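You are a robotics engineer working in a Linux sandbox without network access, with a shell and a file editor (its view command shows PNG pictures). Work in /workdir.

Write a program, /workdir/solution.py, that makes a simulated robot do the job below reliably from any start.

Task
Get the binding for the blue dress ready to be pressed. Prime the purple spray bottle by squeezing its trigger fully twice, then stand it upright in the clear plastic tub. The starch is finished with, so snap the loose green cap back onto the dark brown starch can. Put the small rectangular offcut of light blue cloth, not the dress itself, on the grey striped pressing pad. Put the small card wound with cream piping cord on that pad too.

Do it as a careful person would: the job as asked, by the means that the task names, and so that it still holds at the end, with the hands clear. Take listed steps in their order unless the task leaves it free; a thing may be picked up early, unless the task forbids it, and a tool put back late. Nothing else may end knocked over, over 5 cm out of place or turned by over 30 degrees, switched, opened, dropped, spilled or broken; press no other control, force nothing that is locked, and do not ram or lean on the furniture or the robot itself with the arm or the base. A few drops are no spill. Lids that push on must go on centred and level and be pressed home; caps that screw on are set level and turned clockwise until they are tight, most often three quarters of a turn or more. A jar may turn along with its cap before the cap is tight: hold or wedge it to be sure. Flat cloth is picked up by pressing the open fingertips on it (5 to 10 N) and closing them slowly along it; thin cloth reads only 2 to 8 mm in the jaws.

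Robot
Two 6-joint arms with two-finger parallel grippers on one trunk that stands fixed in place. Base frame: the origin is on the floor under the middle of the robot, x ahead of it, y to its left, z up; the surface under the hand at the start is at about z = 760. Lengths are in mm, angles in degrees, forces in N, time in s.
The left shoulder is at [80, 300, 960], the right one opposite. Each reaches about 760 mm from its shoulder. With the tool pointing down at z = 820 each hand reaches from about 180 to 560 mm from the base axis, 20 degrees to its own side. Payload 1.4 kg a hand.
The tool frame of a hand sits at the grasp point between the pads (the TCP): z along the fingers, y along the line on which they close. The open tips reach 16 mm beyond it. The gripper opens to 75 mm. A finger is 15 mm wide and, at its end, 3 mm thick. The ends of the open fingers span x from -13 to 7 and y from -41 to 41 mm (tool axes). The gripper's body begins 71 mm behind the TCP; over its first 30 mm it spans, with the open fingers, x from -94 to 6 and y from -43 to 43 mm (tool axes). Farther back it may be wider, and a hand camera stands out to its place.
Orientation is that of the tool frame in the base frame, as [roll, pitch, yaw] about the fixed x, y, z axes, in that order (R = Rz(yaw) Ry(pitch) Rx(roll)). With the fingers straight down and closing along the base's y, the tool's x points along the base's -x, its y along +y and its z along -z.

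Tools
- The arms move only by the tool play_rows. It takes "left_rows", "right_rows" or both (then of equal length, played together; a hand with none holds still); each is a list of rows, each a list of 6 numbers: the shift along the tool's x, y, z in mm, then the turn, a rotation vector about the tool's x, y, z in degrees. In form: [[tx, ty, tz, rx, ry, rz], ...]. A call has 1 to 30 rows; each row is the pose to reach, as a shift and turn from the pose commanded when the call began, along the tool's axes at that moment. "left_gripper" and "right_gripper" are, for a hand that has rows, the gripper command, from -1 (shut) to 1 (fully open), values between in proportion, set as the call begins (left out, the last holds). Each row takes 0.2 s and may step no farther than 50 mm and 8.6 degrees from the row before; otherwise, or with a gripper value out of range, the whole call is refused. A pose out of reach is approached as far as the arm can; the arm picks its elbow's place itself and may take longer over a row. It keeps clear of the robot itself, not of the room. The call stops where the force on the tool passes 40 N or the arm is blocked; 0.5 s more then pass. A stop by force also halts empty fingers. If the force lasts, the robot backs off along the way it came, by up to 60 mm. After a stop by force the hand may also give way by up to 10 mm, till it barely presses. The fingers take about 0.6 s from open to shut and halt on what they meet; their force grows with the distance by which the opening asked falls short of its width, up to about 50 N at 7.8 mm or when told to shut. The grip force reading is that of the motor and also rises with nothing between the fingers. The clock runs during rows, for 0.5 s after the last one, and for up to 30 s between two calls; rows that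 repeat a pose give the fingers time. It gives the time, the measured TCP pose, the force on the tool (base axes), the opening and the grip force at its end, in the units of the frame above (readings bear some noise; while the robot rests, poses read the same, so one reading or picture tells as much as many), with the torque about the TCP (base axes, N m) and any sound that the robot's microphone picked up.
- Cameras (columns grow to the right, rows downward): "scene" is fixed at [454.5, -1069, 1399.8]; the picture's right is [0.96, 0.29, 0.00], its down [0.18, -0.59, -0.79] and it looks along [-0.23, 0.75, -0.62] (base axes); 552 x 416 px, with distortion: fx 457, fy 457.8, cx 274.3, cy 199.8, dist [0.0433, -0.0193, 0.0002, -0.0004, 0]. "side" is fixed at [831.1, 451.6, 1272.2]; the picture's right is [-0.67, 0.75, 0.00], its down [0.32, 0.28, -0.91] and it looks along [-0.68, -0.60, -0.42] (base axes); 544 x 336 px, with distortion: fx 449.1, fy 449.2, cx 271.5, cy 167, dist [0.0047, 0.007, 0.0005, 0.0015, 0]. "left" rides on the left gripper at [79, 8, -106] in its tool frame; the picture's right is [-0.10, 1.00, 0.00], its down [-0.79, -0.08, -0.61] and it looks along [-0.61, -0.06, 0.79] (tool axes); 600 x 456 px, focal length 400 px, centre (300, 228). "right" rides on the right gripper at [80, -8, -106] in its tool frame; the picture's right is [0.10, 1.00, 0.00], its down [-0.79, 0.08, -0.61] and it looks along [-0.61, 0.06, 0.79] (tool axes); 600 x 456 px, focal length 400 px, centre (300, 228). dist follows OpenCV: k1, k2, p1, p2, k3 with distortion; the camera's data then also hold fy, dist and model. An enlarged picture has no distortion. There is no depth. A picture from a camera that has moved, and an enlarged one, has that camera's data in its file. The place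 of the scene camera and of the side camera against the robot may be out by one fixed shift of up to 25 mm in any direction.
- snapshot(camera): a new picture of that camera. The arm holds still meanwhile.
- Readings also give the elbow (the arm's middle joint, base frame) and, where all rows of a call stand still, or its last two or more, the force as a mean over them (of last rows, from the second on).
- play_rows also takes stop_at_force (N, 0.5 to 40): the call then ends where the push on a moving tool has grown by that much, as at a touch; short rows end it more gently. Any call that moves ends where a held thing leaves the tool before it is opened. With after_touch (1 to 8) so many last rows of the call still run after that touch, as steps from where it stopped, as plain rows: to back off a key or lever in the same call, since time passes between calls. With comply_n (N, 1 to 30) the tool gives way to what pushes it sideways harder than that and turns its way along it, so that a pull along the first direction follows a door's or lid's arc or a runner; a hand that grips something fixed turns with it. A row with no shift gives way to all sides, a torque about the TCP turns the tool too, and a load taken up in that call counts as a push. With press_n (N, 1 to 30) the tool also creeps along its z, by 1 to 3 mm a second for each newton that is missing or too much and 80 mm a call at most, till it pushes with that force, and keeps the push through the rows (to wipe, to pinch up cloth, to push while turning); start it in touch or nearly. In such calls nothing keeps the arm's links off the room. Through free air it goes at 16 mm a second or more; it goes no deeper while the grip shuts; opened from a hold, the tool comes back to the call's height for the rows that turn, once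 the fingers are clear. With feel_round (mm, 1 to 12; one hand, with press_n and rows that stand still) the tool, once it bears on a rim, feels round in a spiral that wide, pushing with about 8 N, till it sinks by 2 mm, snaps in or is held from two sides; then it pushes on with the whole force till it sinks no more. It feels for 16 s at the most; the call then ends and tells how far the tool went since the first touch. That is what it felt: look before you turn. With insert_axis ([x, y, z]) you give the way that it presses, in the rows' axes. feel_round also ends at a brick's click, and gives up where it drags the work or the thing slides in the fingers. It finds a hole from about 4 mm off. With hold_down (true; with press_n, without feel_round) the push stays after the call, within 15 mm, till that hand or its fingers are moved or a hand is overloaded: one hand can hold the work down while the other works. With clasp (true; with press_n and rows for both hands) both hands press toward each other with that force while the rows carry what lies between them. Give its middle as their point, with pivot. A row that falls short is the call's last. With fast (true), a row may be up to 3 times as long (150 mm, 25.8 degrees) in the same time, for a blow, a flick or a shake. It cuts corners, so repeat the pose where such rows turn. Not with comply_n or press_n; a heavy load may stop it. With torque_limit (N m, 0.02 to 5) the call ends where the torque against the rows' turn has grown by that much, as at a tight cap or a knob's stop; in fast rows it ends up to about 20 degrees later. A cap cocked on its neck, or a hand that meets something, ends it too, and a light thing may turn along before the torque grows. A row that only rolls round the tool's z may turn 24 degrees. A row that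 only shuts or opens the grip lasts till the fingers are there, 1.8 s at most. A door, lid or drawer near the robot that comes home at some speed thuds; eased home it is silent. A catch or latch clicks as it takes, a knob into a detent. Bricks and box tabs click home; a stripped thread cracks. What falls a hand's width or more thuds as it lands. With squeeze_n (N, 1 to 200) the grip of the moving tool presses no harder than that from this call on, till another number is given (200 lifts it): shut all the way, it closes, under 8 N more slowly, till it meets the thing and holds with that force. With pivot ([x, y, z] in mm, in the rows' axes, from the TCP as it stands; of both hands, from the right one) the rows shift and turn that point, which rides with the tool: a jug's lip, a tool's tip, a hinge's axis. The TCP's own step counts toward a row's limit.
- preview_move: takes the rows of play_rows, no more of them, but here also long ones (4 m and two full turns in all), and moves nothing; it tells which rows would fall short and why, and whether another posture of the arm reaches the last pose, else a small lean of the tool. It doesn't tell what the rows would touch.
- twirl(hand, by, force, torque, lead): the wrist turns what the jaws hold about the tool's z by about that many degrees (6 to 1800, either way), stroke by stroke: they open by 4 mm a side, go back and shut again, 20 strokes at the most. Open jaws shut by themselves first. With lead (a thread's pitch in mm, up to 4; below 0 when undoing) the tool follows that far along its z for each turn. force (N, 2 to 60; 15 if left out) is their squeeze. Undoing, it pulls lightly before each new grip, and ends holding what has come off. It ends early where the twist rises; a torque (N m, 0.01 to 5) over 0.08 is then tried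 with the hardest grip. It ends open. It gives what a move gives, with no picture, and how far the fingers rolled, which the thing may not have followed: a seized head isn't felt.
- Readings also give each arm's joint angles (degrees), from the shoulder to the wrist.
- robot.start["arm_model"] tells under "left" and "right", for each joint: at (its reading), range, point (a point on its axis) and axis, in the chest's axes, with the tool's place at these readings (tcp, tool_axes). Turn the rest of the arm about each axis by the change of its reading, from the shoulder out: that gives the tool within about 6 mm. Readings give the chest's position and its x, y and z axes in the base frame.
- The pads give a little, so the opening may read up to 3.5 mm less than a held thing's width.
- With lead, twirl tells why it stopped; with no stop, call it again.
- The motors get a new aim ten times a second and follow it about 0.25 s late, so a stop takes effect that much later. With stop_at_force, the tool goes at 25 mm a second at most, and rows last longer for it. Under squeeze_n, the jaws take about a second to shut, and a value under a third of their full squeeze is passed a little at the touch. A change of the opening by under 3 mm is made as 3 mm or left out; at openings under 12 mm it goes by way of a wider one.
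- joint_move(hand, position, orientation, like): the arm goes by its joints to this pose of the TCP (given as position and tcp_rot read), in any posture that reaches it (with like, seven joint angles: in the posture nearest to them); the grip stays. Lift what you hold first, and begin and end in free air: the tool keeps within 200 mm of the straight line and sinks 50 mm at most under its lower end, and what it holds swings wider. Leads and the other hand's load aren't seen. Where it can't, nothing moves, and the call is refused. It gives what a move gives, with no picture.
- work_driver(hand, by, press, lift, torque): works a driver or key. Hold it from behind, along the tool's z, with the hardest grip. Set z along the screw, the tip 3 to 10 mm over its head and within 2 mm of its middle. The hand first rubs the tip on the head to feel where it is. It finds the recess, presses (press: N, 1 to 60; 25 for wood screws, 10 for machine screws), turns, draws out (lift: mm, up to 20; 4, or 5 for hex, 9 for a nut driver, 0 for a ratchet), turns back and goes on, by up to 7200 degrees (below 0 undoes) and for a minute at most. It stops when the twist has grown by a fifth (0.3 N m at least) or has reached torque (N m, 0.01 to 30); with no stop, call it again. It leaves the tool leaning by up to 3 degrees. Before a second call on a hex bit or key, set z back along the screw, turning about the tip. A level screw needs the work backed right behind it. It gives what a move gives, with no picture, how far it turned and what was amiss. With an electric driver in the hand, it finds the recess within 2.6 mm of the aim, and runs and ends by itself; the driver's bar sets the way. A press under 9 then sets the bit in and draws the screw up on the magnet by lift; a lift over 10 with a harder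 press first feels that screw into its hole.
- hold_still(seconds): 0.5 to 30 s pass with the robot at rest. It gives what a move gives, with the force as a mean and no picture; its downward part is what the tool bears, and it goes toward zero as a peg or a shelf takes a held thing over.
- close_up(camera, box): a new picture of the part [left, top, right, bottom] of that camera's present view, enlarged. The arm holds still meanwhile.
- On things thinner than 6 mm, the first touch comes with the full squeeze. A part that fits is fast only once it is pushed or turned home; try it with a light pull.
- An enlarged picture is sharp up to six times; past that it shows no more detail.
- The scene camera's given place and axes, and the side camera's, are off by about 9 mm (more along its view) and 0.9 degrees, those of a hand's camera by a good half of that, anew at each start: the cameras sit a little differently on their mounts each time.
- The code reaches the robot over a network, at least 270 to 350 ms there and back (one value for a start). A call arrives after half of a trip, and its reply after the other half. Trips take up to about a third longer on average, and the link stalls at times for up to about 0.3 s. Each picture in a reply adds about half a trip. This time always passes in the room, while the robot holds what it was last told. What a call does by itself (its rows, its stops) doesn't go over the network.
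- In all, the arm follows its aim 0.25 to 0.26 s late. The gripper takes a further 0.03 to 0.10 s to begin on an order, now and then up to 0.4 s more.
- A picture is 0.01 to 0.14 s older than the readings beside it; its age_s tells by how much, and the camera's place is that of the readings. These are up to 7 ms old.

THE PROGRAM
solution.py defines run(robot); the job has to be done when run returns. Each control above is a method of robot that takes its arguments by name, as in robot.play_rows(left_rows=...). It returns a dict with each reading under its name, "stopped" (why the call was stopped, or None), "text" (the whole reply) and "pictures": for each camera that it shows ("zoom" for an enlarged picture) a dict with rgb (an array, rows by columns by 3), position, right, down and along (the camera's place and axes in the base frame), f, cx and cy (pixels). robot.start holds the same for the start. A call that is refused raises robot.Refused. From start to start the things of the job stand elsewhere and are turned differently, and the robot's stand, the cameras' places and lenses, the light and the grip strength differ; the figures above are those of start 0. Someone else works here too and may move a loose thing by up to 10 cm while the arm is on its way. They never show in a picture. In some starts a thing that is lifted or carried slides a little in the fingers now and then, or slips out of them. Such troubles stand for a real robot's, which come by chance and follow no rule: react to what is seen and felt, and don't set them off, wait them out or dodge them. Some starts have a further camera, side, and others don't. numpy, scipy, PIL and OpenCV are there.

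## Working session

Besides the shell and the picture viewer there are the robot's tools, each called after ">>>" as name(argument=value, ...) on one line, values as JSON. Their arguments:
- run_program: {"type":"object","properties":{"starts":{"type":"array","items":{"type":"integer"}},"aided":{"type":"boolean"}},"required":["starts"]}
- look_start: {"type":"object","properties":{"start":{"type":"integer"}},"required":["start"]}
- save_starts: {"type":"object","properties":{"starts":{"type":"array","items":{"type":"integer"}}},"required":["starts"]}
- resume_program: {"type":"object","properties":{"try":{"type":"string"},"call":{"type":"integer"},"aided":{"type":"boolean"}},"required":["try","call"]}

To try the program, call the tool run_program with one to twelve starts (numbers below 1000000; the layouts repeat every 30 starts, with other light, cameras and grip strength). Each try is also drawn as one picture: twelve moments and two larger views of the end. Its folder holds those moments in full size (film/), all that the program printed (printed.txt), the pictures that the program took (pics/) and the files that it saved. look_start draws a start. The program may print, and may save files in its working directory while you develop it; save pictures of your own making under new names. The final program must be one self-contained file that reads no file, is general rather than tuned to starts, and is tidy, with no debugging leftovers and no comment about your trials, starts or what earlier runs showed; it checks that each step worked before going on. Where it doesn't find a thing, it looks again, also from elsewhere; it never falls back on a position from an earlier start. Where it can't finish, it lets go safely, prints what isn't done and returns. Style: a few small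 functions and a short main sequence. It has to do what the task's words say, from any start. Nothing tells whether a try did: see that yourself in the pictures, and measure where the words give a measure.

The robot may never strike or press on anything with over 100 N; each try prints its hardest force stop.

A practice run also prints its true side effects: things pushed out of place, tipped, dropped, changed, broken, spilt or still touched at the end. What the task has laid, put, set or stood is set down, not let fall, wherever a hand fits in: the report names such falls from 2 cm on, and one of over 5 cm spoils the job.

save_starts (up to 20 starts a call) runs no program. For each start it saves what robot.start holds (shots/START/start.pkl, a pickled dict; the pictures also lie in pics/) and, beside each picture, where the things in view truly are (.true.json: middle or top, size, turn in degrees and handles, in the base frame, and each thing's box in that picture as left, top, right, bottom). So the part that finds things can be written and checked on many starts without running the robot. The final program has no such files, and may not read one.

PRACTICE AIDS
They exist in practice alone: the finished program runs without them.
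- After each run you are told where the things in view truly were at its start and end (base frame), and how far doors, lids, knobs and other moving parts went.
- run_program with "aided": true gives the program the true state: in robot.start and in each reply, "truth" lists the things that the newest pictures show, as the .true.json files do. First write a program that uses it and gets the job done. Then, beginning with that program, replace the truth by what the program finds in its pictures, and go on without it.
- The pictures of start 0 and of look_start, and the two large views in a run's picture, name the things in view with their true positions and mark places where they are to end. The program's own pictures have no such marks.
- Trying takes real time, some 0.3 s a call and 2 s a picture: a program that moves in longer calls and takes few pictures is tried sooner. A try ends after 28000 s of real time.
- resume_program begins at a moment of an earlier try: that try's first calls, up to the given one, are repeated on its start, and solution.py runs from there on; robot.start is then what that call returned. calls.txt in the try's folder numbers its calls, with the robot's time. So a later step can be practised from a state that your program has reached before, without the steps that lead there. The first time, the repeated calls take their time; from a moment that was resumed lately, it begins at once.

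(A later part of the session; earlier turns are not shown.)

```bash
cd /workdir/dev && ls; ls src; wc -l src/*; cat mk.py; cat x_dbg.py
```

```text
ba0.py
ba_005_start11.pkl
ba_005_start3.pkl
ba_005_start4.pkl
c1.py
c2.py
c3.py
c4.py
c5.py
c6.py
c7.py
c8.py
cal.pkl
cl.py
common.py
ed.py
f1.py
f2.py
f3.py
fake.py
fit0.py
g1.py
g2.py
g3.py
g4.py
g5.py
g6.py
g7.py
k1.py
k2.py
k3.py
k4.py
kin.py
kin0.py
lg.sh
lib.py
lt.sh
m.pkl
m1.py
mc.py
mk.py
p1.py
p2.py
pf.sh
r1.py
s1.py
src
src_017
src_019
st.py
t1.py
t2.py
t3.py
t4.py
t5.py
top.py
true_cams.pkl
true_mounts.pkl
v1.py
v2.py
v3.py
v4.py
v5.py
v6.py
x_aid.py
x_dbg.py
x_sq.py
x_survey.py
x_t.py
10_geom.py
20_shapes.py
30_kin.py
40_arm.py
50_plan.py
60_view.py
70_calib.py
75_find.py
78_look.py
80_handle.py
90_bottle.py
92_cap.py
94_pad.py
99_main.py
   95 src/10_geom.py
   97 src/20_shapes.py
   92 src/30_kin.py
  174 src/40_arm.py
  122 src/50_plan.py
  107 src/60_view.py
   71 src/70_calib.py
  207 src/75_find.py
  103 src/78_look.py
  228 src/80_handle.py
   66 src/90_bottle.py
   54 src/92_cap.py
   97 src/94_pad.py
   83 src/99_main.py
 1596 total
import sys,glob,pickle,numpy as np
src=''.join(open(f).read() for f in sorted(glob.glob('/workdir/dev/src/*.py')))
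args=[a for a in sys.argv[1:] if a!='cache']
if args:
    C={}
    if 'cache' in sys.argv:
        for f in sorted(glob.glob('/workdir/runs/*/survey.pkl')):
            if f.split('/')[-2][:3]>'014': C.update(pickle.load(open(f,'rb')))
    src+='\nCAL='+repr(C)+'\n'+''.join(open('/workdir/dev/'+f).read() for f in args)
open('/workdir/solution.py','w').write(src.rstrip()+'\n'); compile(src,'s','exec')
import pickle,traceback,time,functools
np.set_printoptions(precision=1,suppress=True,linewidth=190)
LOG=[];VIEWS=[];ROOM=[];TRUE={}
def say(*a): print(f"{max(x.reply['clock'] for x in ROOM[0].arms):.0f}" if ROOM else '',*a,file=open('log.txt','a'))
def pp(P): return f"{place(P)} y{heading(P[:,0]):.0f} l{lean(P):.1f}"
def note(r):
    for t in r.get('truth',[]):
        if 'centre' in t: TRUE[t['name']]=t
def zoom(room,X,half=130):
    p=room.robot.start['pictures']['scene']; s=apply(inverse(camera_pose(p)),X); u=np.array([p['cx'],p['cy']])+p['f']*s[:2]/s[2]; h=p['f']*half/s[2]
    note(room.robot.close_up(camera='scene',box=[int(v) for v in np.clip(np.r_[u-h,u+h],0,[551,415]*2)]))
def hook(owner,name,after):
    f=owner[name] if isinstance(owner,dict) else getattr(owner,name)
    @functools.wraps(f)
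    def g(*a,**k):
        try: r=f(*a,**k)
        except Trouble as e:
            if not hasattr(e,'said'): e.said=1; say('TROUBLE in',name,e)
            raise
        after(r,*a,**k); return r
    owner.__setitem__(name,g) if isinstance(owner,dict) else setattr(owner,name,g)
G=globals()
def _play(r,self,commands,o):
    LOG.append(dict(hand=self.name,cmd=self.command,known=self.command_known,q=self.motors,tool=self.tool,o=o,r={k:v for k,v in self.reply.items() if k!='truth'}))
    if not r: say('  stop',self.name,self.reply['stopped'][:110])
    for l in self.reply['text'].split('\n'):
        if not l.startswith(('clock','left_','right_','chest','stopped')) and l.strip() and 'joints allow' not in l: say('  ',l[:120])
hook(Arm,'call',_play); hook(Room,'__init__',lambda r,self,robot:ROOM.append(self))
hook(View,'__init__',lambda r,self,room,arm,picture=None:VIEWS.append(dict(hand=arm.name,pose=self.pose,joints=self.joints,tool=arm.tool,cast=arm.cast,free=np.packbits(self.free),png=cv2.imencode('.png',self.rgb)[1],poses=dict(room.poses),offcut=room.offcut,load=arm.load,hold=arm.hold,opening=arm.opening)))
LAST={}
hook(G,'best',lambda r,*a,**k:LAST.update(fit=r))
hook(G,'glance',lambda r,room,arm,name,view=None:say(f'v{len(VIEWS)-1} glance',arm.name,name,r is not None,*((pp(LAST['fit'][0]),round(LAST['fit'][1],2)) if name!='offcut' else ())))
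hook(G,'spot',lambda r,room,name,views,*a:say(f'v{len(VIEWS)-1} spot',name,len(views),r,round(LAST['fit'][1],2),'' if not r else pp(room.poses[name]) if name!='offcut' else f'{room.offcut.mean(0)} {len(room.offcut)*16}'))
hook(G,'check_hold',lambda r,room,arm,look=None:say(f'v{len(VIEWS)-1} hold',arm.load,arm.opening,place(arm.hold),pp(room.poses[arm.load]),round(LAST['fit'][1],2) if look else ''))
hook(G,'plan_move',lambda r,room,name,*a,**k:say('plan',name,r[0].name,'tilt',round(180-lean(r[2]@r[1].tool)),r[0].reach(room.poses[name]@r[1].tool).round(),pp(r[2])))
hook(Arm,'set_grip',lambda r,self,opening,squeeze=200:(opening==0 and r>1) and say('  grip',r,self.reading('grip_force')))
hook(Arm,'press',lambda r,self,f,j=None:f and say('  press',f,'' if j is None else place(self.tool)-place(self.frames(j)[-1]),self.reading('contact_force'),self.opening))
for n in ('carry','set_down','reach_for','pick_up','locate'): hook(G,n,lambda *a,**k:None)
hook(G,'plan_pinch',lambda r,room:say('pinch',r[0].name,pp(r[1]),pp(r[2])))
hook(G,'achieve',lambda r,room,step,*a:say('##',step.__name__,r))
_pc=press_cap
def press_cap(arm,seat):
    if TRUE:
        View(ROOM[0],arm); R=turn('z',-heading(arm.tool[:,0]))[:3,:3]
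        say('TRUE cap-seat',R@(np.array(TRUE['starch can cap']['centre'])-TRUE['starch can']['centre']-(0,0,61)),'belief',R@(place(arm.tool@arm.hold)-place(seat)),'hold',R@(place(arm.tool@arm.hold)-place(arm.tool@inverse(arm.grasp.tool))),{k:v for k,v in TRUE['starch can cap'].items() if k not in('name','centre','size','yaw','box')})
    return _pc(arm,seat)
_survey=survey
def survey(room):
    c=CAL.get(round(float(room.robot.start['pictures']['scene']['position'][0]),1))
    if c:
        for a,e in zip(room.arms,c['arms']): a.offsets,a.mount,a.footing,a.cast=map(np.array,e)
        room.poses={k:np.array(p) for k,p in c['poses'].items()}; room.offcut=np.array(c['offcut']); room.floor=TABLE; room.desk=near_edge(room.poses['pad'])
    else:
        _survey(room)
        pickle.dump({round(float(room.robot.start['pictures']['scene']['position'][0]),1):dict(arms=[[x.round(6).tolist() for x in (a.offsets,a.mount,a.footing,a.cast)] for a in room.arms],poses={k:p.round(6).tolist() for k,p in room.poses.items()},offcut=room.offcut.tolist())},open('survey.pkl','wb'))
_run=G.get('run')
def run(robot):
    note(robot.start); _snap=robot.snapshot
    class R:
        def __getattr__(s,n): return getattr(r0,n)
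        def snapshot(s,**k): r=_snap(**k); note(r); return r
    r0,robot=robot,R()
    try:
        if 'trial' in G: room=Room(robot); survey(room); trial(room)
        else: _run(robot)
    except Exception: say(traceback.format_exc()[-700:])
    say('end; cpu',round(time.process_time())); pickle.dump(LOG,open('log.pkl','wb')); pickle.dump(VIEWS,open('views.pkl','wb'))
```

```bash
cd /workdir/dev && cat src/10_geom.py src/20_shapes.py src/30_kin.py src/40_arm.py
```

```text
"""Get the binding ready to be pressed: prime and stow the spray bottle, cap the starch can,
and put the offcut and the card of cord on the pressing pad.

Lengths are in mm, angles in degrees, poses are 4 x 4 matrices in the base frame.
"""
import contextlib
import itertools
import math
from collections import namedtuple

import cv2
import numpy as np
from scipy.optimize import least_squares
from scipy.spatial import ConvexHull
from scipy.spatial.distance import cdist
from scipy.spatial.transform import Rotation

TABLE = 760.0
UP = np.array([0.0, 0.0, 1.0])


class Trouble(Exception):
    """A step did not work out; the text says why."""


class Blocked(Trouble):
    """There is no room for a hand round a thing."""


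# ---------------------------------------------------------------- geometry

def turn(axis, angle):
    c, s = math.cos(math.radians(angle)), math.sin(math.radians(angle))
    i, j = {"x": (1, 2), "y": (2, 0), "z": (0, 1)}[axis]
    pose = np.eye(4)
    pose[i, i], pose[i, j], pose[j, i], pose[j, j] = c, -s, s, c
    return pose


def shift(x=0.0, y=0.0, z=0.0):
    pose = np.eye(4)
    pose[:3, 3] = x, y, z
    return pose


def from_row(row):
    pose = shift(*row[:3])
    pose[:3, :3] = cv2.Rodrigues(np.radians(np.asarray(row[3:], float)))[0]
    return pose


def to_row(pose):
    return np.r_[pose[:3, 3], Rotation.from_matrix(pose[:3, :3]).as_rotvec(degrees=True)]


def inverse(pose):
    return np.linalg.inv(pose)


def apply(pose, points):
    return np.asarray(points, float) @ pose[:3, :3].T + pose[:3, 3]


def place(pose):
    return pose[:3, 3]


def heading(vector):
    return math.degrees(math.atan2(vector[1], vector[0]))


def lean(pose):
    """The angle between a pose's z axis and the vertical."""
    return math.degrees(math.acos(np.clip(pose[2, 2], -1, 1)))


def upright(pose):
    return shift(*place(pose)) @ turn("z", heading(pose[:, 0]))


def length(vector):
    return np.linalg.norm(vector, axis=-1)


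def wrap(angle, period=360):
    return (angle + period / 2) % period - period / 2


def between(start, end, step=12.0, angle=4.0):
    """Poses along the straight way from start to end, the end included."""
    row = to_row(inverse(start) @ end)
    count = max(1, math.ceil(max(length(row[:3]) / step, length(row[3:]) / angle)))
    return [start @ from_row(row * k / count) for k in range(1, count + 1)]


# ---------------------------------------------------------------- shapes of the things

def rings(*levels):
    """Points on level ellipses, each given as (height, radius) or (height, radius x, radius y)."""
    a = np.linspace(0, 2 * np.pi, 20, endpoint=False)
    return np.vstack([np.c_[r[0] * np.cos(a), r[-1] * np.sin(a), z + 0 * a] for z, *r in levels])


def slab(outline, width, radius=1.0):
    """Points on an outline in x and z that is given a width in y and then padded all round by the radius."""
    ways = np.array([way for way in itertools.product((-1, 0, 1), repeat=3) if any(way)])
    return np.vstack([(x, side * width / 2, z) + radius * way / length(way)
                      for x, z in outline for side in (-1, 1) for way in ways if way[1] * side >= 0])


def box(xs, ys, zs):
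    return np.array(list(itertools.product(xs, ys, zs)), float)


def rounded(z, half_x, half_y, radius):
    """Points on a level rectangle with round corners."""
    a = np.radians([corner + k for corner in (0, 90, 180, 270) for k in (1, 30, 60, 89)])
    return np.c_[np.sign(np.cos(a)) * (half_x - radius) + radius * np.cos(a),
                 np.sign(np.sin(a)) * (half_y - radius) + radius * np.sin(a), z + 0 * a]


def spheres(points, radius):
    points = np.atleast_2d(points)
    return np.c_[points, np.full(len(points), float(radius))]


class Part:
    """A convex piece of one colour."""

    def __init__(self, colour, points):
        hull = ConvexHull(points)
        self.colour, self.points = colour, points[hull.vertices]
        self.planes = np.unique(hull.equations.round(4), axis=0)
        self.low, self.high = points.min(0), points.max(0)

    def gap(self, balls):
        """The least distance to these spheres; below zero where they cut into the part."""
        points, radii = balls[:, :3], balls[:, 3]
        rough = length(np.maximum(0, np.maximum(self.low - points, points - self.high))) - radii
        near = rough < 40
        if not near.any():
            return 40.0
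        exact = (points[near] @ self.planes[:, :3].T + self.planes[:, 3]).max(1) - radii[near]
        return float(np.where(rough[near] > -radii[near], np.maximum(exact, rough[near]), exact).min())

    def entry(self, eye, points):
        """At what share of the way from the eye to each point a line of sight enters the part; infinite if never."""
        outside = self.planes[:, :3] @ eye + self.planes[:, 3] + 0.3
        nearing = (eye - points) @ self.planes[:, :3].T + 1e-9
        enter = np.where(nearing > 0, outside / nearing, 0).max(1)
        leave = np.where(nearing < 0, outside / nearing, np.inf).min(1)
        return np.where(enter < leave, enter, np.inf)


# Each thing's origin is the middle of its foot. The bottle's nozzle points along its -x.
SHAPES = {
    "bottle": [Part("purple", rings((0, 28.4, 20.9), (5, 32.2, 23.8), (58, 32.2, 23.8), (75, 27.2, 20.8), (116, 13.4))),
               Part("purple", rings((116, 13.4), (140, 13.4))),
               Part("orange", rings((140, 16.2), (158, 16.2))),
               Part("orange", rings((158, 10.6), (169, 10.6))),
               Part("white", slab([(-41, 182.4), (-41, 199.4), (22, 196.8), (19.4, 168.6), (-8, 172.5)], 18.8, 2.4)),
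               Part("white", slab([(22, 196.8), (30.2, 189), (37, 163.7), (35, 160.6), (19.4, 168.6)], 18.8, 2.4)),
               Part("orange", box((-57, -43), (-7.6, 7.6), (184, 199))),
               Part("orange", slab([(-40, 176), (-31.5, 176), (-40, 152), (-45.5, 152)], 11.7)),
               Part("orange", slab([(-45.5, 152), (-40, 152), (-39, 134.2), (-42.5, 134.2)], 11.7))],
    "can": [Part("brown", rings((0, 25.7), (82, 25.7))),
            Part("green", rings((82, 25.7), (96.5, 25.7))),
            Part(None, rings((96.5, 25.7), (107.5, 20))),
            Part("bright", rings((108, 20.5), (113, 7))),
            Part(None, rings((113, 7), (125, 5))),
            Part("bright", rings((125, 5.5), (136, 5.5)))],
    "cap": [Part("green", rings((0, 22.5), (34, 22.5)))],
    "card": [Part("cream", np.vstack([box((-35, 35), (-24, 24), (14, 16)), box((-29, 29), (-30, 30), (11, 19)),
                                      box((-29, 29), (-20, 20), (3, 27)), box((-29, 29), (-7, 7), (0, 30))]))],
    "tub": [Part("pale", np.vstack([rounded(0, 58, 38, 10), rounded(50, 65, 45, 13)]))],
    "pad": [Part("pale", box((-180, 180), (-145, 145), (0, 21)))],
}
OUTLINES = {name: Part(None, box(*zip(np.min([p.low for p in parts], 0), np.max([p.high for p in parts], 0))))
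            for name, parts in SHAPES.items()}
SKINS = {name: spheres(np.vstack([(p.points + np.roll(p.points, k, 0)) / 2 for p in parts for k in (0, 20)]), 0)
         for name, parts in SHAPES.items()}
PAD_HEIGHT, TUB_FLOOR, CAP_SEAT = 21.0, 4.0, 106.0
ROUND = ("can", "cap")
SAG_ROOM = {"bottle": 22, "cap": 15, "card": 0}  # kept free below a carried thing, as it may sink in the fingers
WEIGHTS = {"bottle": 3.0, "cap": 0.1, "card": 0.3}
CROSSBAR = Part(None, box((-60, 185), (-425, 425), (835, 895)))


def middle(name, pose):
    return apply(pose, (0, 0, OUTLINES[name].high[2] / 2))


# ---------------------------------------------------------------- the arms' build

FINGERS_DOWN = np.diag([-1.0, 1.0, -1.0, 1.0])
JOINT_LOW = np.array([-120, -60, -64, -178, -88, -118.0])
JOINT_HIGH = np.array([120, 118, 85, -2, 88, 118.0])
JOINT_AXES = ("z", "y", "y", "y", "x", "z")
JOINT_SIGNS = (1, 1, 1, 1, -1, -1)
LINKS = ((20, 0, 0), (0, 0, 264), (245, 0, 60), (0, 0, -74), (0, 0, 0), (-44, 0, -166.3))
PARKED = np.array([0, -42, 24, -10, 0, 0.0])
FRICTION_LAG = np.array([0.25, 0.55, 0.35, 0.45, 0.35, 0.3])
STIFFNESS = np.array([80, 80, 80, 10, 10, 10]) * 1000 * math.pi / 180  # N mm per degree
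BACKLASH = np.array([0.15, 0, 0, 0, 0.07, 0.06])
FULL_OPENING = 75.0
FINGERTIP = 15.5
# A finger's sections: tool z, how far it extends towards -x, and its thickness.
FINGER = np.array([(15.5, -4.5, 2.5), (0, -18, 6), (-16, -32, 10), (-39, -56, 19), (-50, -76, 25),
                   (-56, -94, 28), (-72, -94, 28)])


def link_frames(base, joints):
    """The frame after each joint, and last the tool's."""
    frames, frame = [], shift(*base)
    for axis, sign, angle, link in zip(JOINT_AXES, JOINT_SIGNS, joints, LINKS):
        frames.append(frame @ turn(axis, sign * angle))
        frame = frames[-1] @ shift(*link)
    return frames + [frame @ FINGERS_DOWN]


def solve_joints(base, tool, stretch=False):
    """The elbow-up joint angles for a tool pose, or None beyond the arm's length."""
    wrist = tool @ FINGERS_DOWN @ shift(44, 0, 166.3)
    x, y, z = place(wrist) - base
    swing = heading((x, y))
    m = turn("z", -swing) @ wrist
    pitch = math.atan2(m[0, 2], m[2, 2])
    out, up = math.hypot(x, y) - 20 + 74 * math.sin(pitch), z + 74 * math.cos(pitch)
    span, upper, fore = math.hypot(out, up), 264.0, math.hypot(245, 60)
    if not (stretch or 60 < span < upper + fore):
        return None
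    span = min(span, upper + fore - 1e-6)
    shoulder = math.atan2(out, up) - math.acos((upper ** 2 + span ** 2 - fore ** 2) / (2 * upper * span))
    forearm = math.atan2(out - upper * math.sin(shoulder), up - upper * math.cos(shoulder)) - math.atan2(245, 60)
    return np.r_[swing, np.degrees([shoulder, forearm - shoulder, pitch - forearm,
                                    math.asin(np.clip(m[1, 2], -1, 1)), -math.atan2(m[1, 0], m[1, 1])])]


def freedom(joints):
    """How far the nearest joint is from the end of its range."""
    return min((joints - JOINT_LOW).min(), (JOINT_HIGH - joints).min())


def sag(joints):
    """How far the arm's weight bends the joints beyond their readings."""
    return np.array([0, 0.35, 0, -0.6, -0.25, 0]) * np.sin(np.radians([0, joints[1], 0, joints[1:4].sum(), joints[4], 0]))


def finger_spheres():
    found = []
    for z in (15, 11, 7, 3, -1, -6, -11, -17, -24, -32, -41, -51, -62):
        back, thick = (np.interp(-z, -FINGER[:, 0], FINGER[:, k]) for k in (1, 2))
        r = thick / 2
        found += [(x, r, z, r) for x in np.linspace(7 - r, back + 1.3 * r, 2 + int((7 - back) / (4 + r)))]
    return np.array(found)


FINGER_SPHERES = finger_spheres()
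PALM_SPHERES = np.vstack([spheres(box((-83, -57, -31, -5), (-33, -11, 11, 33), (-80,)), 14),
                          spheres(box((-44,), (0,), (-105, -130, -160, -185)), 32), spheres((-82, 0, -100), 18)])
CAMERA_SPHERES = np.vstack([spheres(box(range(0, 80, 15), (0,), (-125,)), 12),
                            spheres(box((88,), (-8, 8), (-122,)), 18)])
CROSSBAR_SPHERES = spheres(box(range(-35, 170, 28), range(-400, 401, 25), (870,)), 25)


def hand_spheres(opening):
    """Spheres (x, y, z, radius) that fill the hand, in the tool frame."""
    finger = FINGER_SPHERES + (0, opening / 2, 0, 0)
    return np.vstack([finger, finger * (1, -1, 1, 1), PALM_SPHERES, CAMERA_SPHERES])


def moved(pose, balls):
    return np.c_[apply(pose, balls[:, :3]), balls[:, 3]]


def sphere_gap(these, those):
    return float((cdist(these[:, :3], those[:, :3]) - these[:, None, 3] - those[:, 3]).min())


def pointing(yaw, tilt, roll=0.0):
    """Fingers down, tilted away from the camera's side towards the heading yaw."""
    return turn("z", yaw) @ turn("y", -tilt) @ turn("x", roll) @ FINGERS_DOWN


# ---------------------------------------------------------------- moving an arm

class Arm:
    """One arm. Joint angles are those that the motors read; poses are where the hand truly is."""

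    def __init__(self, robot, name):
        self.robot, self.name = robot, name
        self.side = 1 if name == "left" else -1
        self.base = np.array([60.0, 300.0 * self.side, 960.0])
        self.footing, self.offsets, self.slack = np.eye(4), np.zeros(6), np.zeros(6)
        at, m = robot.start["arm_model"][name]["at"], -self.side
        self.motors = np.array([m * at[0], at[1], at[3] - 90, at[4] - 90, m * (at[5] - 90), m * at[6]])
        self.sounds = ""
        self.take_in(robot.start)
        self.command = self.read_pose(self.motors)
        self.command_known = False
        self.given_mount = inverse(self.command) @ camera_pose(robot.start["pictures"][name])
        self.mount, self.cast = self.given_mount, np.float32([-0.05, 0.1, 5.1])
        self.load, self.grasp, self.hold, self.origin, self.held_at = None, None, None, None, 0.0
        self.lift, self.bearing = 0.0, np.zeros(3)  # the upward force that the hand exerts, and where on the tool
        self.bulks = {}

    def reading(self, what):
        return np.array(self.reply[f"{self.name}_{what}"], float)

    def read_pose(self, joints):
        return link_frames(self.base, joints)[-1]

    def frames(self, joints):
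        return self.footing @ link_frames(self.base, joints + self.offsets + sag(joints))

    def take_in(self, reply):
        """Note a reply's readings, and on which side of its backlash each joint now stands."""
        self.reply, before = reply, self.motors
        pose = shift(*self.reading("position"))
        pose[:3, :3] = Rotation.from_euler("xyz", self.reading("tcp_rot"), degrees=True).as_matrix()
        self.motors = solve_joints(self.base, pose, stretch=True)
        self.slack = np.clip(self.slack + before - self.motors, -BACKLASH, BACKLASH)
        self.joints = self.motors + self.slack
        self.sounds += reply.get("heard") or ""
        return not reply.get("stopped")

    @property
    def tool(self):
        return self.frames(self.joints)[-1]

    @property
    def opening(self):
        return float(self.reading("grip_width"))

    def listen(self):
        """What was heard during this arm's moves since this was last asked."""
        sounds, self.sounds = self.sounds, ""
        return sounds

    def reach(self, tool, spare=3.0):
        """The joint angles for this pose, or None if it leaves a joint less than spare to its end."""
        joints = solve_joints(self.base, inverse(self.footing) @ tool)
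        if joints is None:
            return None
        joints = joints - self.offsets - sag(joints - self.offsets)
        return joints if freedom(joints) >= spare else None

    def reach_all(self, tools, spare=3.0):
        path = []
        for tool in tools:
            path.append(self.reach(tool, spare))
            if path[-1] is None or np.abs(path[-1] - path[max(0, len(path) - 2)]).max() > 45:
                return None
        return path

    def body(self, joints, opening):
        """Spheres that fill the hand, the wrist, and the links up to the wrist."""
        f = self.frames(joints)
        shoulder, elbow, wrist = (place(frame) for frame in f[1:4])
        links = np.vstack([spheres([self.base - 45 * UP, shoulder], 48),
                           spheres(np.linspace(shoulder, elbow, 7), 38),
                           spheres(np.linspace(apply(f[2], (0, 0, 50)), apply(f[2], (195, 0, 60)), 6), 38)])
        motors = spheres([wrist, apply(f[3], (68, 0, -70))], 44)
        return moved(f[-1], hand_spheres(opening)), motors, links

    def bulk(self, parked):
        """A few spheres that cover the whole arm, parked or as it stands."""
        key = "parked" if parked else self.reply["clock"]
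        if key not in self.bulks:
            hand, motors, links = self.body(PARKED if parked else self.joints, FULL_OPENING)
            tips = hand[[0, len(FINGER_SPHERES)]] + (0, 0, 0, 20)
            self.bulks[key] = np.vstack([hand[hand[:, 3] > 9], tips, motors, links])
        return self.bulks[key]

    def aim(self, joints):
        """The pose to command so that the soft joints exert the hand's force at these angles."""
        frames = self.frames(joints)
        point = apply(frames[-1], self.bearing)
        levers = [sign * frame[:3, "xyz".index(axis)] @ np.cross(point - place(frame), UP)
                  for frame, axis, sign in zip(frames, JOINT_AXES, JOINT_SIGNS)]
        return self.read_pose(joints + self.lift * np.array(levers) / STIFFNESS)

    def play(self, poses, **options):
        """Command these poses, one a row and more where a step is too long; False if stopped."""
        poses = [pose for a, b in zip([self.command] + poses, poses) for pose in between(a, b, 48, 8.2)]
        return all(self.call(poses[k:k + 30], options) for k in range(0, len(poses), 30))

    def call(self, commands, options):
        rows = [to_row(inverse(self.command) @ pose).round(3).tolist() for pose in commands]
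        if not self.take_in(self.robot.play_rows(**{f"{self.name}_rows": rows}, **options)):
            line = [p for a, b in zip([self.command] + commands, commands) for p in between(a, b, 0.5)]
            commands = [min(line, key=lambda pose: length(place(pose) - self.reading("position")))]
            self.command_known = False
        self.command = commands[-1]
        return not self.reply["stopped"]

    def resync(self):
        """In free air, command the present pose outright, so that rows start from a known one."""
        if self.command_known:
            return
        q, m = self.motors, -self.side
        pose = self.read_pose(q)
        try:
            reply = self.robot.joint_move(
                hand=self.name, position=place(pose).tolist(),
                orientation=Rotation.from_matrix(pose[:3, :3]).as_euler("xyz", degrees=True).tolist(),
                like=[float(a) for a in (m * q[0], q[1], 0, q[2] + 90, q[3] + 90, m * q[4] + 90, m * q[5])])
            self.command, self.command_known = pose, self.take_in(reply)
        except self.robot.Refused:
            pass

    def follow(self, path, speed=200.0, **options):
        """Go through these joint angles, leading each joint by its friction; False if stopped."""
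        path = np.array([self.joints] + list(path))
        poses = [self.read_pose(q) for q in path]
        steps = np.array([to_row(inverse(a) @ b) for a, b in zip(poses, poses[1:])])
        way = np.r_[0, np.cumsum(np.maximum(length(steps[:, :3]), 6 * length(steps[:, 3:])) + 1e-6)]
        count = math.ceil(way[-1] / (0.2 * speed)) + 2
        pace = np.minimum(1, np.minimum(np.arange(count) + 1, count - np.arange(count)) / 3)
        marks = np.r_[0, np.cumsum(pace)] / pace.sum() * way[-1]
        commands = []
        for mark in marks[1:]:
            q, behind = (np.array([np.interp(s, way, angles) for angles in path.T]) for s in (mark, mark - 8))
            commands.append(self.aim(q + FRICTION_LAG * np.tanh((q - behind) / 0.15)))
        return self.play(commands, **options)

    def slide(self, tool, speed=80.0, **options):
        """Go straight to this pose."""
        path = self.reach_all(between(self.tool, tool), spare=-1)
        if path is None:
            raise Trouble("the arm does not reach that far")
        return self.follow(path, speed, **options)

    def settle(self, tool, within=1.5, point=(0, 0, 0)):
        """Nudge the joints through their friction until that point of the tool is in its place."""
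        goal, extra = self.reach(tool, spare=-1), np.zeros(6)
        if goal is None:
            raise Trouble("the arm does not reach that far")
        for _ in range(5):
            miss = goal - self.joints
            if length(apply(self.tool, point) - apply(tool, point)) < within and np.abs(miss).max() < 0.8:
                return
            self.play([self.aim(goal + 0.5 * FRICTION_LAG * np.tanh(miss / 0.1) + extra)] * 2)
            extra += 0.8 * (goal - self.joints)

    def press(self, force, joints=None):
        """Come to press down with this force, staying at these joint angles or else at the present ones."""
        commands = []
        for self.lift in np.linspace(self.lift, -force, 4)[1:]:
            commands.append(self.aim(self.joints if joints is None else joints))
        return self.play(commands)

    def set_grip(self, opening, squeeze=200):
        """Move the fingers and return the opening at which they stop."""
        self.play([self.command] * 2, squeeze_n=squeeze, **{f"{self.name}_gripper": 2 * opening / FULL_OPENING - 1})
        return self.opening
```

```bash
cd /workdir/dev && cat src/50_plan.py src/60_view.py src/70_calib.py
```

```text
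# ---------------------------------------------------------------- keeping clear

class Room:
    """The robot's arms and what it knows of the things around them."""

    def __init__(self, robot):
        self.robot = robot
        self.arms = [Arm(robot, "left"), Arm(robot, "right")]
        self.poses, self.offcut, self.squeezes, self.snapped = {}, None, 0, False
        self.floor = TABLE + 212  # until the things are found, all below this counts as taken
        self.desk = None  # a frame on the near edge of the work, its x pointing away from the robot
        self.random = np.random.default_rng(0)

    def other(self, arm):
        return self.arms[arm is self.arms[0]]

    def besides(self, name):
        return {thing: pose for thing, pose in self.poses.items() if thing != name}

    def gap_to_things(self, balls, ignore=()):
        gaps = [CROSSBAR.gap(balls)]
        for name, pose in self.poses.items():
            if name not in ignore and OUTLINES[name].gap(local := moved(inverse(pose), balls)) < 40:
                gaps += [part.gap(local) for part in SHAPES[name]]
        return min(gaps)

    def clearance(self, arm, joints, opening=None, ignore=(), parked=False):
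        """The least distance from the arm to the table, the things and the robot itself.

        With parked, the other arm is taken to be out of the way, unless it holds something.
        """
        other = self.other(arm)
        hand, motors, links = arm.body(joints, arm.opening if opening is None else opening)
        moving = np.vstack([hand, motors, links[5:]])
        lowest = moving[moving[:, 3] > 6] if "table" in ignore else moving
        gaps = [(lowest[:, 2] - lowest[:, 3]).min() - self.floor,
                self.gap_to_things(moving, (arm.load, *ignore)), length(moving[:, :2]).min() - 130,
                sphere_gap(hand[hand[:, 3] < 30], links) + 10, sphere_gap(hand[-2:], motors) + 15]
        return min(*gaps, sphere_gap(moving[moving[:, 3] > 9], other.bulk(parked and not other.load)) - 25)

    def route(self, arm, goal):
        """A clear path in joint angles for the empty hand, or None."""
        start = arm.joints
        ends = [(q, self.clearance(arm, q) - 1) for q in (start, goal)]

        def clear(q):
            return self.clearance(arm, q) >= min(20, *(gap + 0.3 * np.abs(q - end).max() for end, gap in ends))

        def detour():
            shares = np.sort(self.random.uniform(-0.2, 1.2, self.random.integers(1, 3))).clip(0, 1)
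            spread = self.random.uniform(0.2, 1.5) * np.array([15, 15, 15, 20, 20, 20])
            rise = self.random.uniform(0, 1) * np.array([0, -25, 0, 10, 0, 0])
            return [np.clip(start + s * (goal - start) + rise + self.random.normal(0, spread),
                            JOINT_LOW + 4, JOINT_HIGH - 4) for s in shares]

        ways = [np.array([start, *stops, goal]) for stops in [[]] + [detour() for _ in range(600)]]
        for way in sorted(ways, key=lambda way: length(np.diff(way, axis=0) * (2, 2, 2, 1, 1, 0.5)).sum()):
            path = [q for a, b in zip(way, way[1:]) for q in np.linspace(a, b, 2 + int(np.abs(a - b).max() / 2))[1:]]
            if all(clear(path[k]) for k in self.random.permutation(len(path))):
                return path
        return None

    def travel(self, arm, goal):
        """Take the empty hand to these joint angles, sending the other arm aside if it is in the way."""
        arm.resync()
        free = self.clearance(arm, goal) >= min(20, self.clearance(arm, goal, parked=True))
        path = self.route(arm, goal) if free else None
        if path is None and self.park(self.other(arm)):
            path = self.route(arm, goal)
        if path is None:
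            raise Trouble("there is no clear way for the arm")
        if not arm.follow(path):
            raise Trouble("the arm was stopped on its way")

    def park(self, arm):
        """Fold an empty arm back in front of its shoulder; False if it stays where it is."""
        if arm.load or np.abs(arm.joints - PARKED).max() < 4:
            return False
        arm.resync()
        path = self.route(arm, PARKED)
        return path is not None and arm.follow(path)


def lookouts():
    """Many postures with the first joint at zero, and the tool's pose in each, seen from the arm's base."""
    joints = np.random.default_rng(1).uniform([0, -30, -50, -90, -35, -110], [0, 70, 60, -6, 35, 110], (30000, 6))
    joints = joints[np.abs(joints[:, 1:4].sum(1) + 5) < 40]
    tools = np.array([link_frames((0, 0, 0), q)[-1] for q in joints])
    useful = (np.abs(tools[:, 2, 3]) < 140) & (tools[:, 0, 3] > 150)
    return joints[useful], tools[useful]


LOOKOUT_JOINTS, LOOKOUT_TOOLS = lookouts()


def outlook(room, arm, target, distance, wrist=None, unlike=()):
    """Joint angles from which the arm's camera looks down on the target, or None.

    wrist gives the angles wished for its last two joints; unlike lists camera places to keep away from.
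    """
    cameras = LOOKOUT_TOOLS @ arm.mount
    high = LOOKOUT_TOOLS[:, 2, 3] + arm.base[2] > room.floor + 36
    choices = []
    for swing in heading(target - arm.base) + np.arange(-60, 61, 6):
        frame = shift(*arm.base) @ turn("z", swing)
        sight = apply(inverse(frame), target) - cameras[:, :3, 3]
        seen = np.einsum("ni,nij->nj", sight, cameras[:, :3, :3])
        aside = length(seen[:, :2] / np.maximum(seen[:, 2:], 1) - (0, -0.28))
        joints = LOOKOUT_JOINTS + (swing, 0, 0, 0, 0, 0)
        cost = (400 * aside ** 2 + 60 * np.abs(np.log(length(sight) / distance)) + 80 * sight[:, 2] / length(sight)
                + 0.05 * length(joints - arm.joints))
        if wrist is not None:
            cost += 0.5 * length((joints[:, 4:] - wrist) * (1.5, 1))
        for eye in unlike:
            cost += 0.3 * np.maximum(0, 130 - length(apply(frame, cameras[:, :3, 3]) - eye))
        keep = high & (aside < 0.4)
        choices.append(np.c_[cost[keep], joints[keep]])
    choices = np.vstack(choices)
    best = choices[np.argsort(choices[:, 0])[:600], 1:]
    return next((q for q in best if room.clearance(arm, q, parked=True) >= 22), None)


# ---------------------------------------------------------------- pictures

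def camera_pose(picture):
    pose = shift(*picture["position"])
    pose[:3, :3] = Rotation.from_matrix(np.c_[picture["right"], picture["down"], picture["along"]]).as_matrix()
    return pose


def blur(image, sigma):
    return cv2.GaussianBlur(np.float32(image), (0, 0), sigma)


def grow(mask, by):
    """Widen a mask by so many pixels, or narrow it if that is below zero."""
    disc = cv2.getStructuringElement(cv2.MORPH_ELLIPSE, (2 * abs(by) + 1,) * 2)
    return (cv2.dilate if by > 0 else cv2.erode)(np.uint8(mask), disc) > 0


def sample(image, pixels):
    """The picture's values at these places; zero outside it."""
    flat = np.float32(pixels).clip(-9, 9999).reshape(-1, pixels.shape[-2], 2)
    return cv2.remap(np.float32(image), flat, None, cv2.INTER_LINEAR).reshape(pixels.shape[:-1] + image.shape[2:])


def ramp(values, none, full):
    return np.clip((values - none) / (full - none), 0, 1)


def tints(rgb):
    """For each pixel, the logarithms of red over green, of blue over green, and of the brightness."""
    logs = np.log(blur(rgb, 1) + 4)
    return np.dstack([logs[..., 0] - logs[..., 1], logs[..., 2] - logs[..., 1], logs.mean(2)])


def balance(views):
    """The tint of the light blue cloth, by which a camera's colour cast is known."""
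    pixels = np.vstack([view.tints[view.free][::7] for view in views])
    pixels = pixels[(pixels[:, 2] > 4.4) & (np.abs(pixels[:, 0] + pixels[:, 1]) < 0.35)]
    blueness = pixels[:, 1] - pixels[:, 0]
    return np.median(pixels[blueness > np.percentile(blueness, 96) - 0.06], axis=0)


# How well a tint (red, blue, light), taken against that of the cloth, fits each colour.
COLOURS = {
    "purple": lambda r, b, light: ramp(r, 0.25, 0.4) * ramp(b, -0.1, 0.1),
    "orange": lambda r, b, light: ramp(r, 0.3, 0.4) * ramp(r + b, -0.25, -0.4) * ramp(light, -2, -1.6),
    "green": lambda r, b, light: ramp(r, 0.06, -0.06) * ramp(r + b, -0.15, -0.25),
    "brown": lambda r, b, light: ramp(r + b, 0.05, 0.25) * ramp(b, -0.1, -0.22),
    "white": lambda r, b, light: (ramp(r, 0.34, 0.26) * ramp(r + b, -0.45, -0.35) * ramp(light, -1.0, -0.6)
                                  * np.maximum(ramp(r - b, 0.12, 0.2), ramp(light, 0.2, 0.27))),
    "bright": lambda r, b, light: 2 * light.clip(-1.2, 0.4),
    "blue": lambda r, b, light: ramp(r - b, 0.2, 0.13) * ramp(np.abs(r + b), 0.25, 0.15) * ramp(light, -1.7, -1.3),
    "pale": lambda r, b, light: ramp(np.abs(r - b - 0.36), 0.2, 0.14) * ramp(r, 0, 0.06) * ramp(light, -1.5, -1.1),
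    "cream": lambda r, b, light: (ramp(r - b, 0.46, 0.54) * ramp(r + b, -0.09, -0.14) * ramp(light, -1.2, -0.8)
                                  * ramp(np.abs(r - 0.25), 0.2, 0.14)),
    "table": lambda r, b, light: (r > 0.22) & (b < -0.27) & (r - b < 1.15) & (r + b < 0.1) & (light < -0.55),
}


class View:
    """A picture from a hand's camera."""

    def __init__(self, room, arm, picture=None):
        picture = picture or room.robot.snapshot(camera=arm.name)["pictures"][arm.name]
        self.arm, self.joints, self.rgb = arm, arm.joints, picture["rgb"]
        self.focal, self.centre = picture["f"], np.array([picture["cx"], picture["cy"]]) - 0.5
        self.pose, self.tints, self.masks = self.locate(), tints(self.rgb), {}
        hand = hand_spheres(arm.opening)[:-len(CAMERA_SPHERES)] + (0, 0, 0, 3.5)
        other = room.other(arm)
        rest = np.vstack([*other.body(other.joints, other.opening), CROSSBAR_SPHERES]) + (0, 0, 0, 10)
        self.free = ~self.covered_by(np.vstack([moved(arm.tool, hand), rest]))

    def locate(self):
        return self.arm.frames(self.joints)[-1] @ self.arm.mount

    def mask(self, colour):
        if colour not in self.masks:
            self.masks[colour] = np.float32(COLOURS[colour](*(self.tints - self.arm.cast).transpose(2, 0, 1)))
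        return self.masks[colour]

    def project(self, points):
        seen = (points - place(self.pose)) @ self.pose[:3, :3]
        return self.centre + self.focal * seen[..., :2] / np.maximum(seen[..., 2:], 10)

    def on_level(self, pixels, z):
        """Where the lines of sight through these pixels meet the height z."""
        rays = np.c_[(pixels - self.centre) / self.focal, np.ones(len(pixels))] @ self.pose[:3, :3].T
        return place(self.pose) + rays * (z - self.pose[2, 3]) / rays[:, 2:]

    def silhouette(self, name, pose):
        mask = np.zeros(self.rgb.shape[:2], np.uint8)
        for part in SHAPES[name]:
            cv2.fillConvexPoly(mask, cv2.convexHull(np.int32(self.project(apply(pose, part.points)))), 1)
        return mask > 0

    def hide(self, name, pose):
        self.free &= ~grow(self.silhouette(name, pose), 3)

    def covered_by(self, balls):
        mask = np.zeros(self.rgb.shape[:2], np.uint8)
        depths = apply(inverse(self.pose), balls[:, :3])[:, 2]
        for pixel, depth, radius in zip(self.project(balls[:, :3]), depths, balls[:, 3]):
            if depth > radius:
                cv2.circle(mask, np.int32(pixel).tolist(), int(self.focal * radius / depth), 1, -1)
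        return mask > 0


# ---------------------------------------------------------------- learning the arms' errors

GRID_STEP = 1.5
GRID = np.stack(np.meshgrid(np.arange(0, 860, GRID_STEP), np.arange(-760, 560, GRID_STEP), [TABLE]), -1)[:, :, 0]
# An arm's errors: the shift and turn of its foot, the offsets of its joints, the shift and turn of its camera.
USUAL_ERRORS = np.array([[0, 0, -1.5, 0, -0.9, 0], [0, 0.5, 0.2, 0.4, 0, 0], [0, 0, 0, 0, 0, 0]])
ERROR_SPREAD = np.array([[3, 3, 3, 0.3, 0.45, 0.01], [0.4, 0.4, 0.7, 2.2, 2, 2.5], [3, 3, 4.5, 0.3, 0.3, 0.3]])


def table_grain(view):
    """The pattern of the table top as if seen from straight above, and where it shows."""
    pixels = view.project(GRID)
    steep = length(GRID - place(view.pose)) < 2.6 * (view.pose[2, 3] - TABLE)
    bare = grow(grow(view.mask("table"), 1) & view.free, -4)
    mask = np.float32((sample(bare, pixels) > 0.99) & steep)

    def mean(image, sigma):
        return blur(image * mask, sigma) / (blur(mask, sigma) + 1e-4)

    grey = sample(blur(np.log(view.rgb.mean(2) + 8), 0.8), pixels)
    grain = mean(grey, 1) - mean(grey, 5)
    return grain / np.sqrt(mean(grain ** 2, 7) + 1e-4) * mask, mask


def match_grain(first, second, search, half=14):
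    """Pairs of places on the table where two patterns look alike."""
    common = cv2.blur(first[1] * second[1], (2 * half + 1,) * 2) > 0.7
    edge, pairs = half + search, []
    for y, x in edge + half * np.argwhere(common[edge:-edge:half, edge:-edge:half]):
        score = cv2.matchTemplate(second[0][y - edge:y + edge + 1, x - edge:x + edge + 1],
                                  first[0][y - half:y + half + 1, x - half:x + half + 1], cv2.TM_CCORR_NORMED)
        _, best, _, (i, j) = cv2.minMaxLoc(score)
        if best > 0.6 and 0 < min(i, j) and max(i, j) < 2 * search:
            di, dj = ((a - c) / (2 * (a - 2 * b + c) - 1e-9) for a, b, c in (score[j, i - 1:i + 2], score[j - 1:j + 2, i]))
            pairs.append((GRID[y, x], GRID[y, x] + GRID_STEP * np.array([i + di - search, j + dj - search, 0])))
    pairs = np.array(pairs).reshape(-1, 2, 3)
    if len(pairs) >= 10:
        agree = cv2.findHomography(pairs[:, 0, :2], pairs[:, 1, :2], cv2.RANSAC, 1.8)[1][:, 0] > 0
        if agree.sum() >= 10:
            return pairs[agree][::1 + agree.sum() // 40]
    return pairs[:0]


def calibrate(arms, views):
    """Find the joints' and cameras' fixed errors, so that all views agree on the table's pattern."""

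    def assume(errors):
        for arm, (footing, offsets, mount) in zip(arms, USUAL_ERRORS + errors.reshape(2, 3, 6) * ERROR_SPREAD):
            arm.footing = shift(*arm.base) @ from_row(footing) @ shift(*-arm.base)
            arm.offsets, arm.mount = offsets, arm.given_mount @ from_row(mount)
        for view in views:
            view.pose = view.locate()

    def misses(errors):
        assume(errors)
        return np.concatenate([(b.project(a.on_level(here, TABLE)) - there).ravel() for a, b, here, there in matches])

    errors = np.zeros(2 * ERROR_SPREAD.size)
    for search in (26, 5):
        grains = [table_grain(view) for view in views]
        matches = []
        for (a, first), (b, second) in itertools.combinations(zip(views, grains), 2):
            pairs = match_grain(first, second, search)
            matches.append((a, b, a.project(pairs[:, 0]), b.project(pairs[:, 1])))
        for tolerance in (search, search / 3, search / 8):
            weights = 1 / np.hypot(1, misses(errors) / tolerance)
            errors = least_squares(lambda e: np.r_[weights * misses(e), 2 * e], errors, max_nfev=8).x
        assume(errors)
    return np.abs(misses(errors))
```

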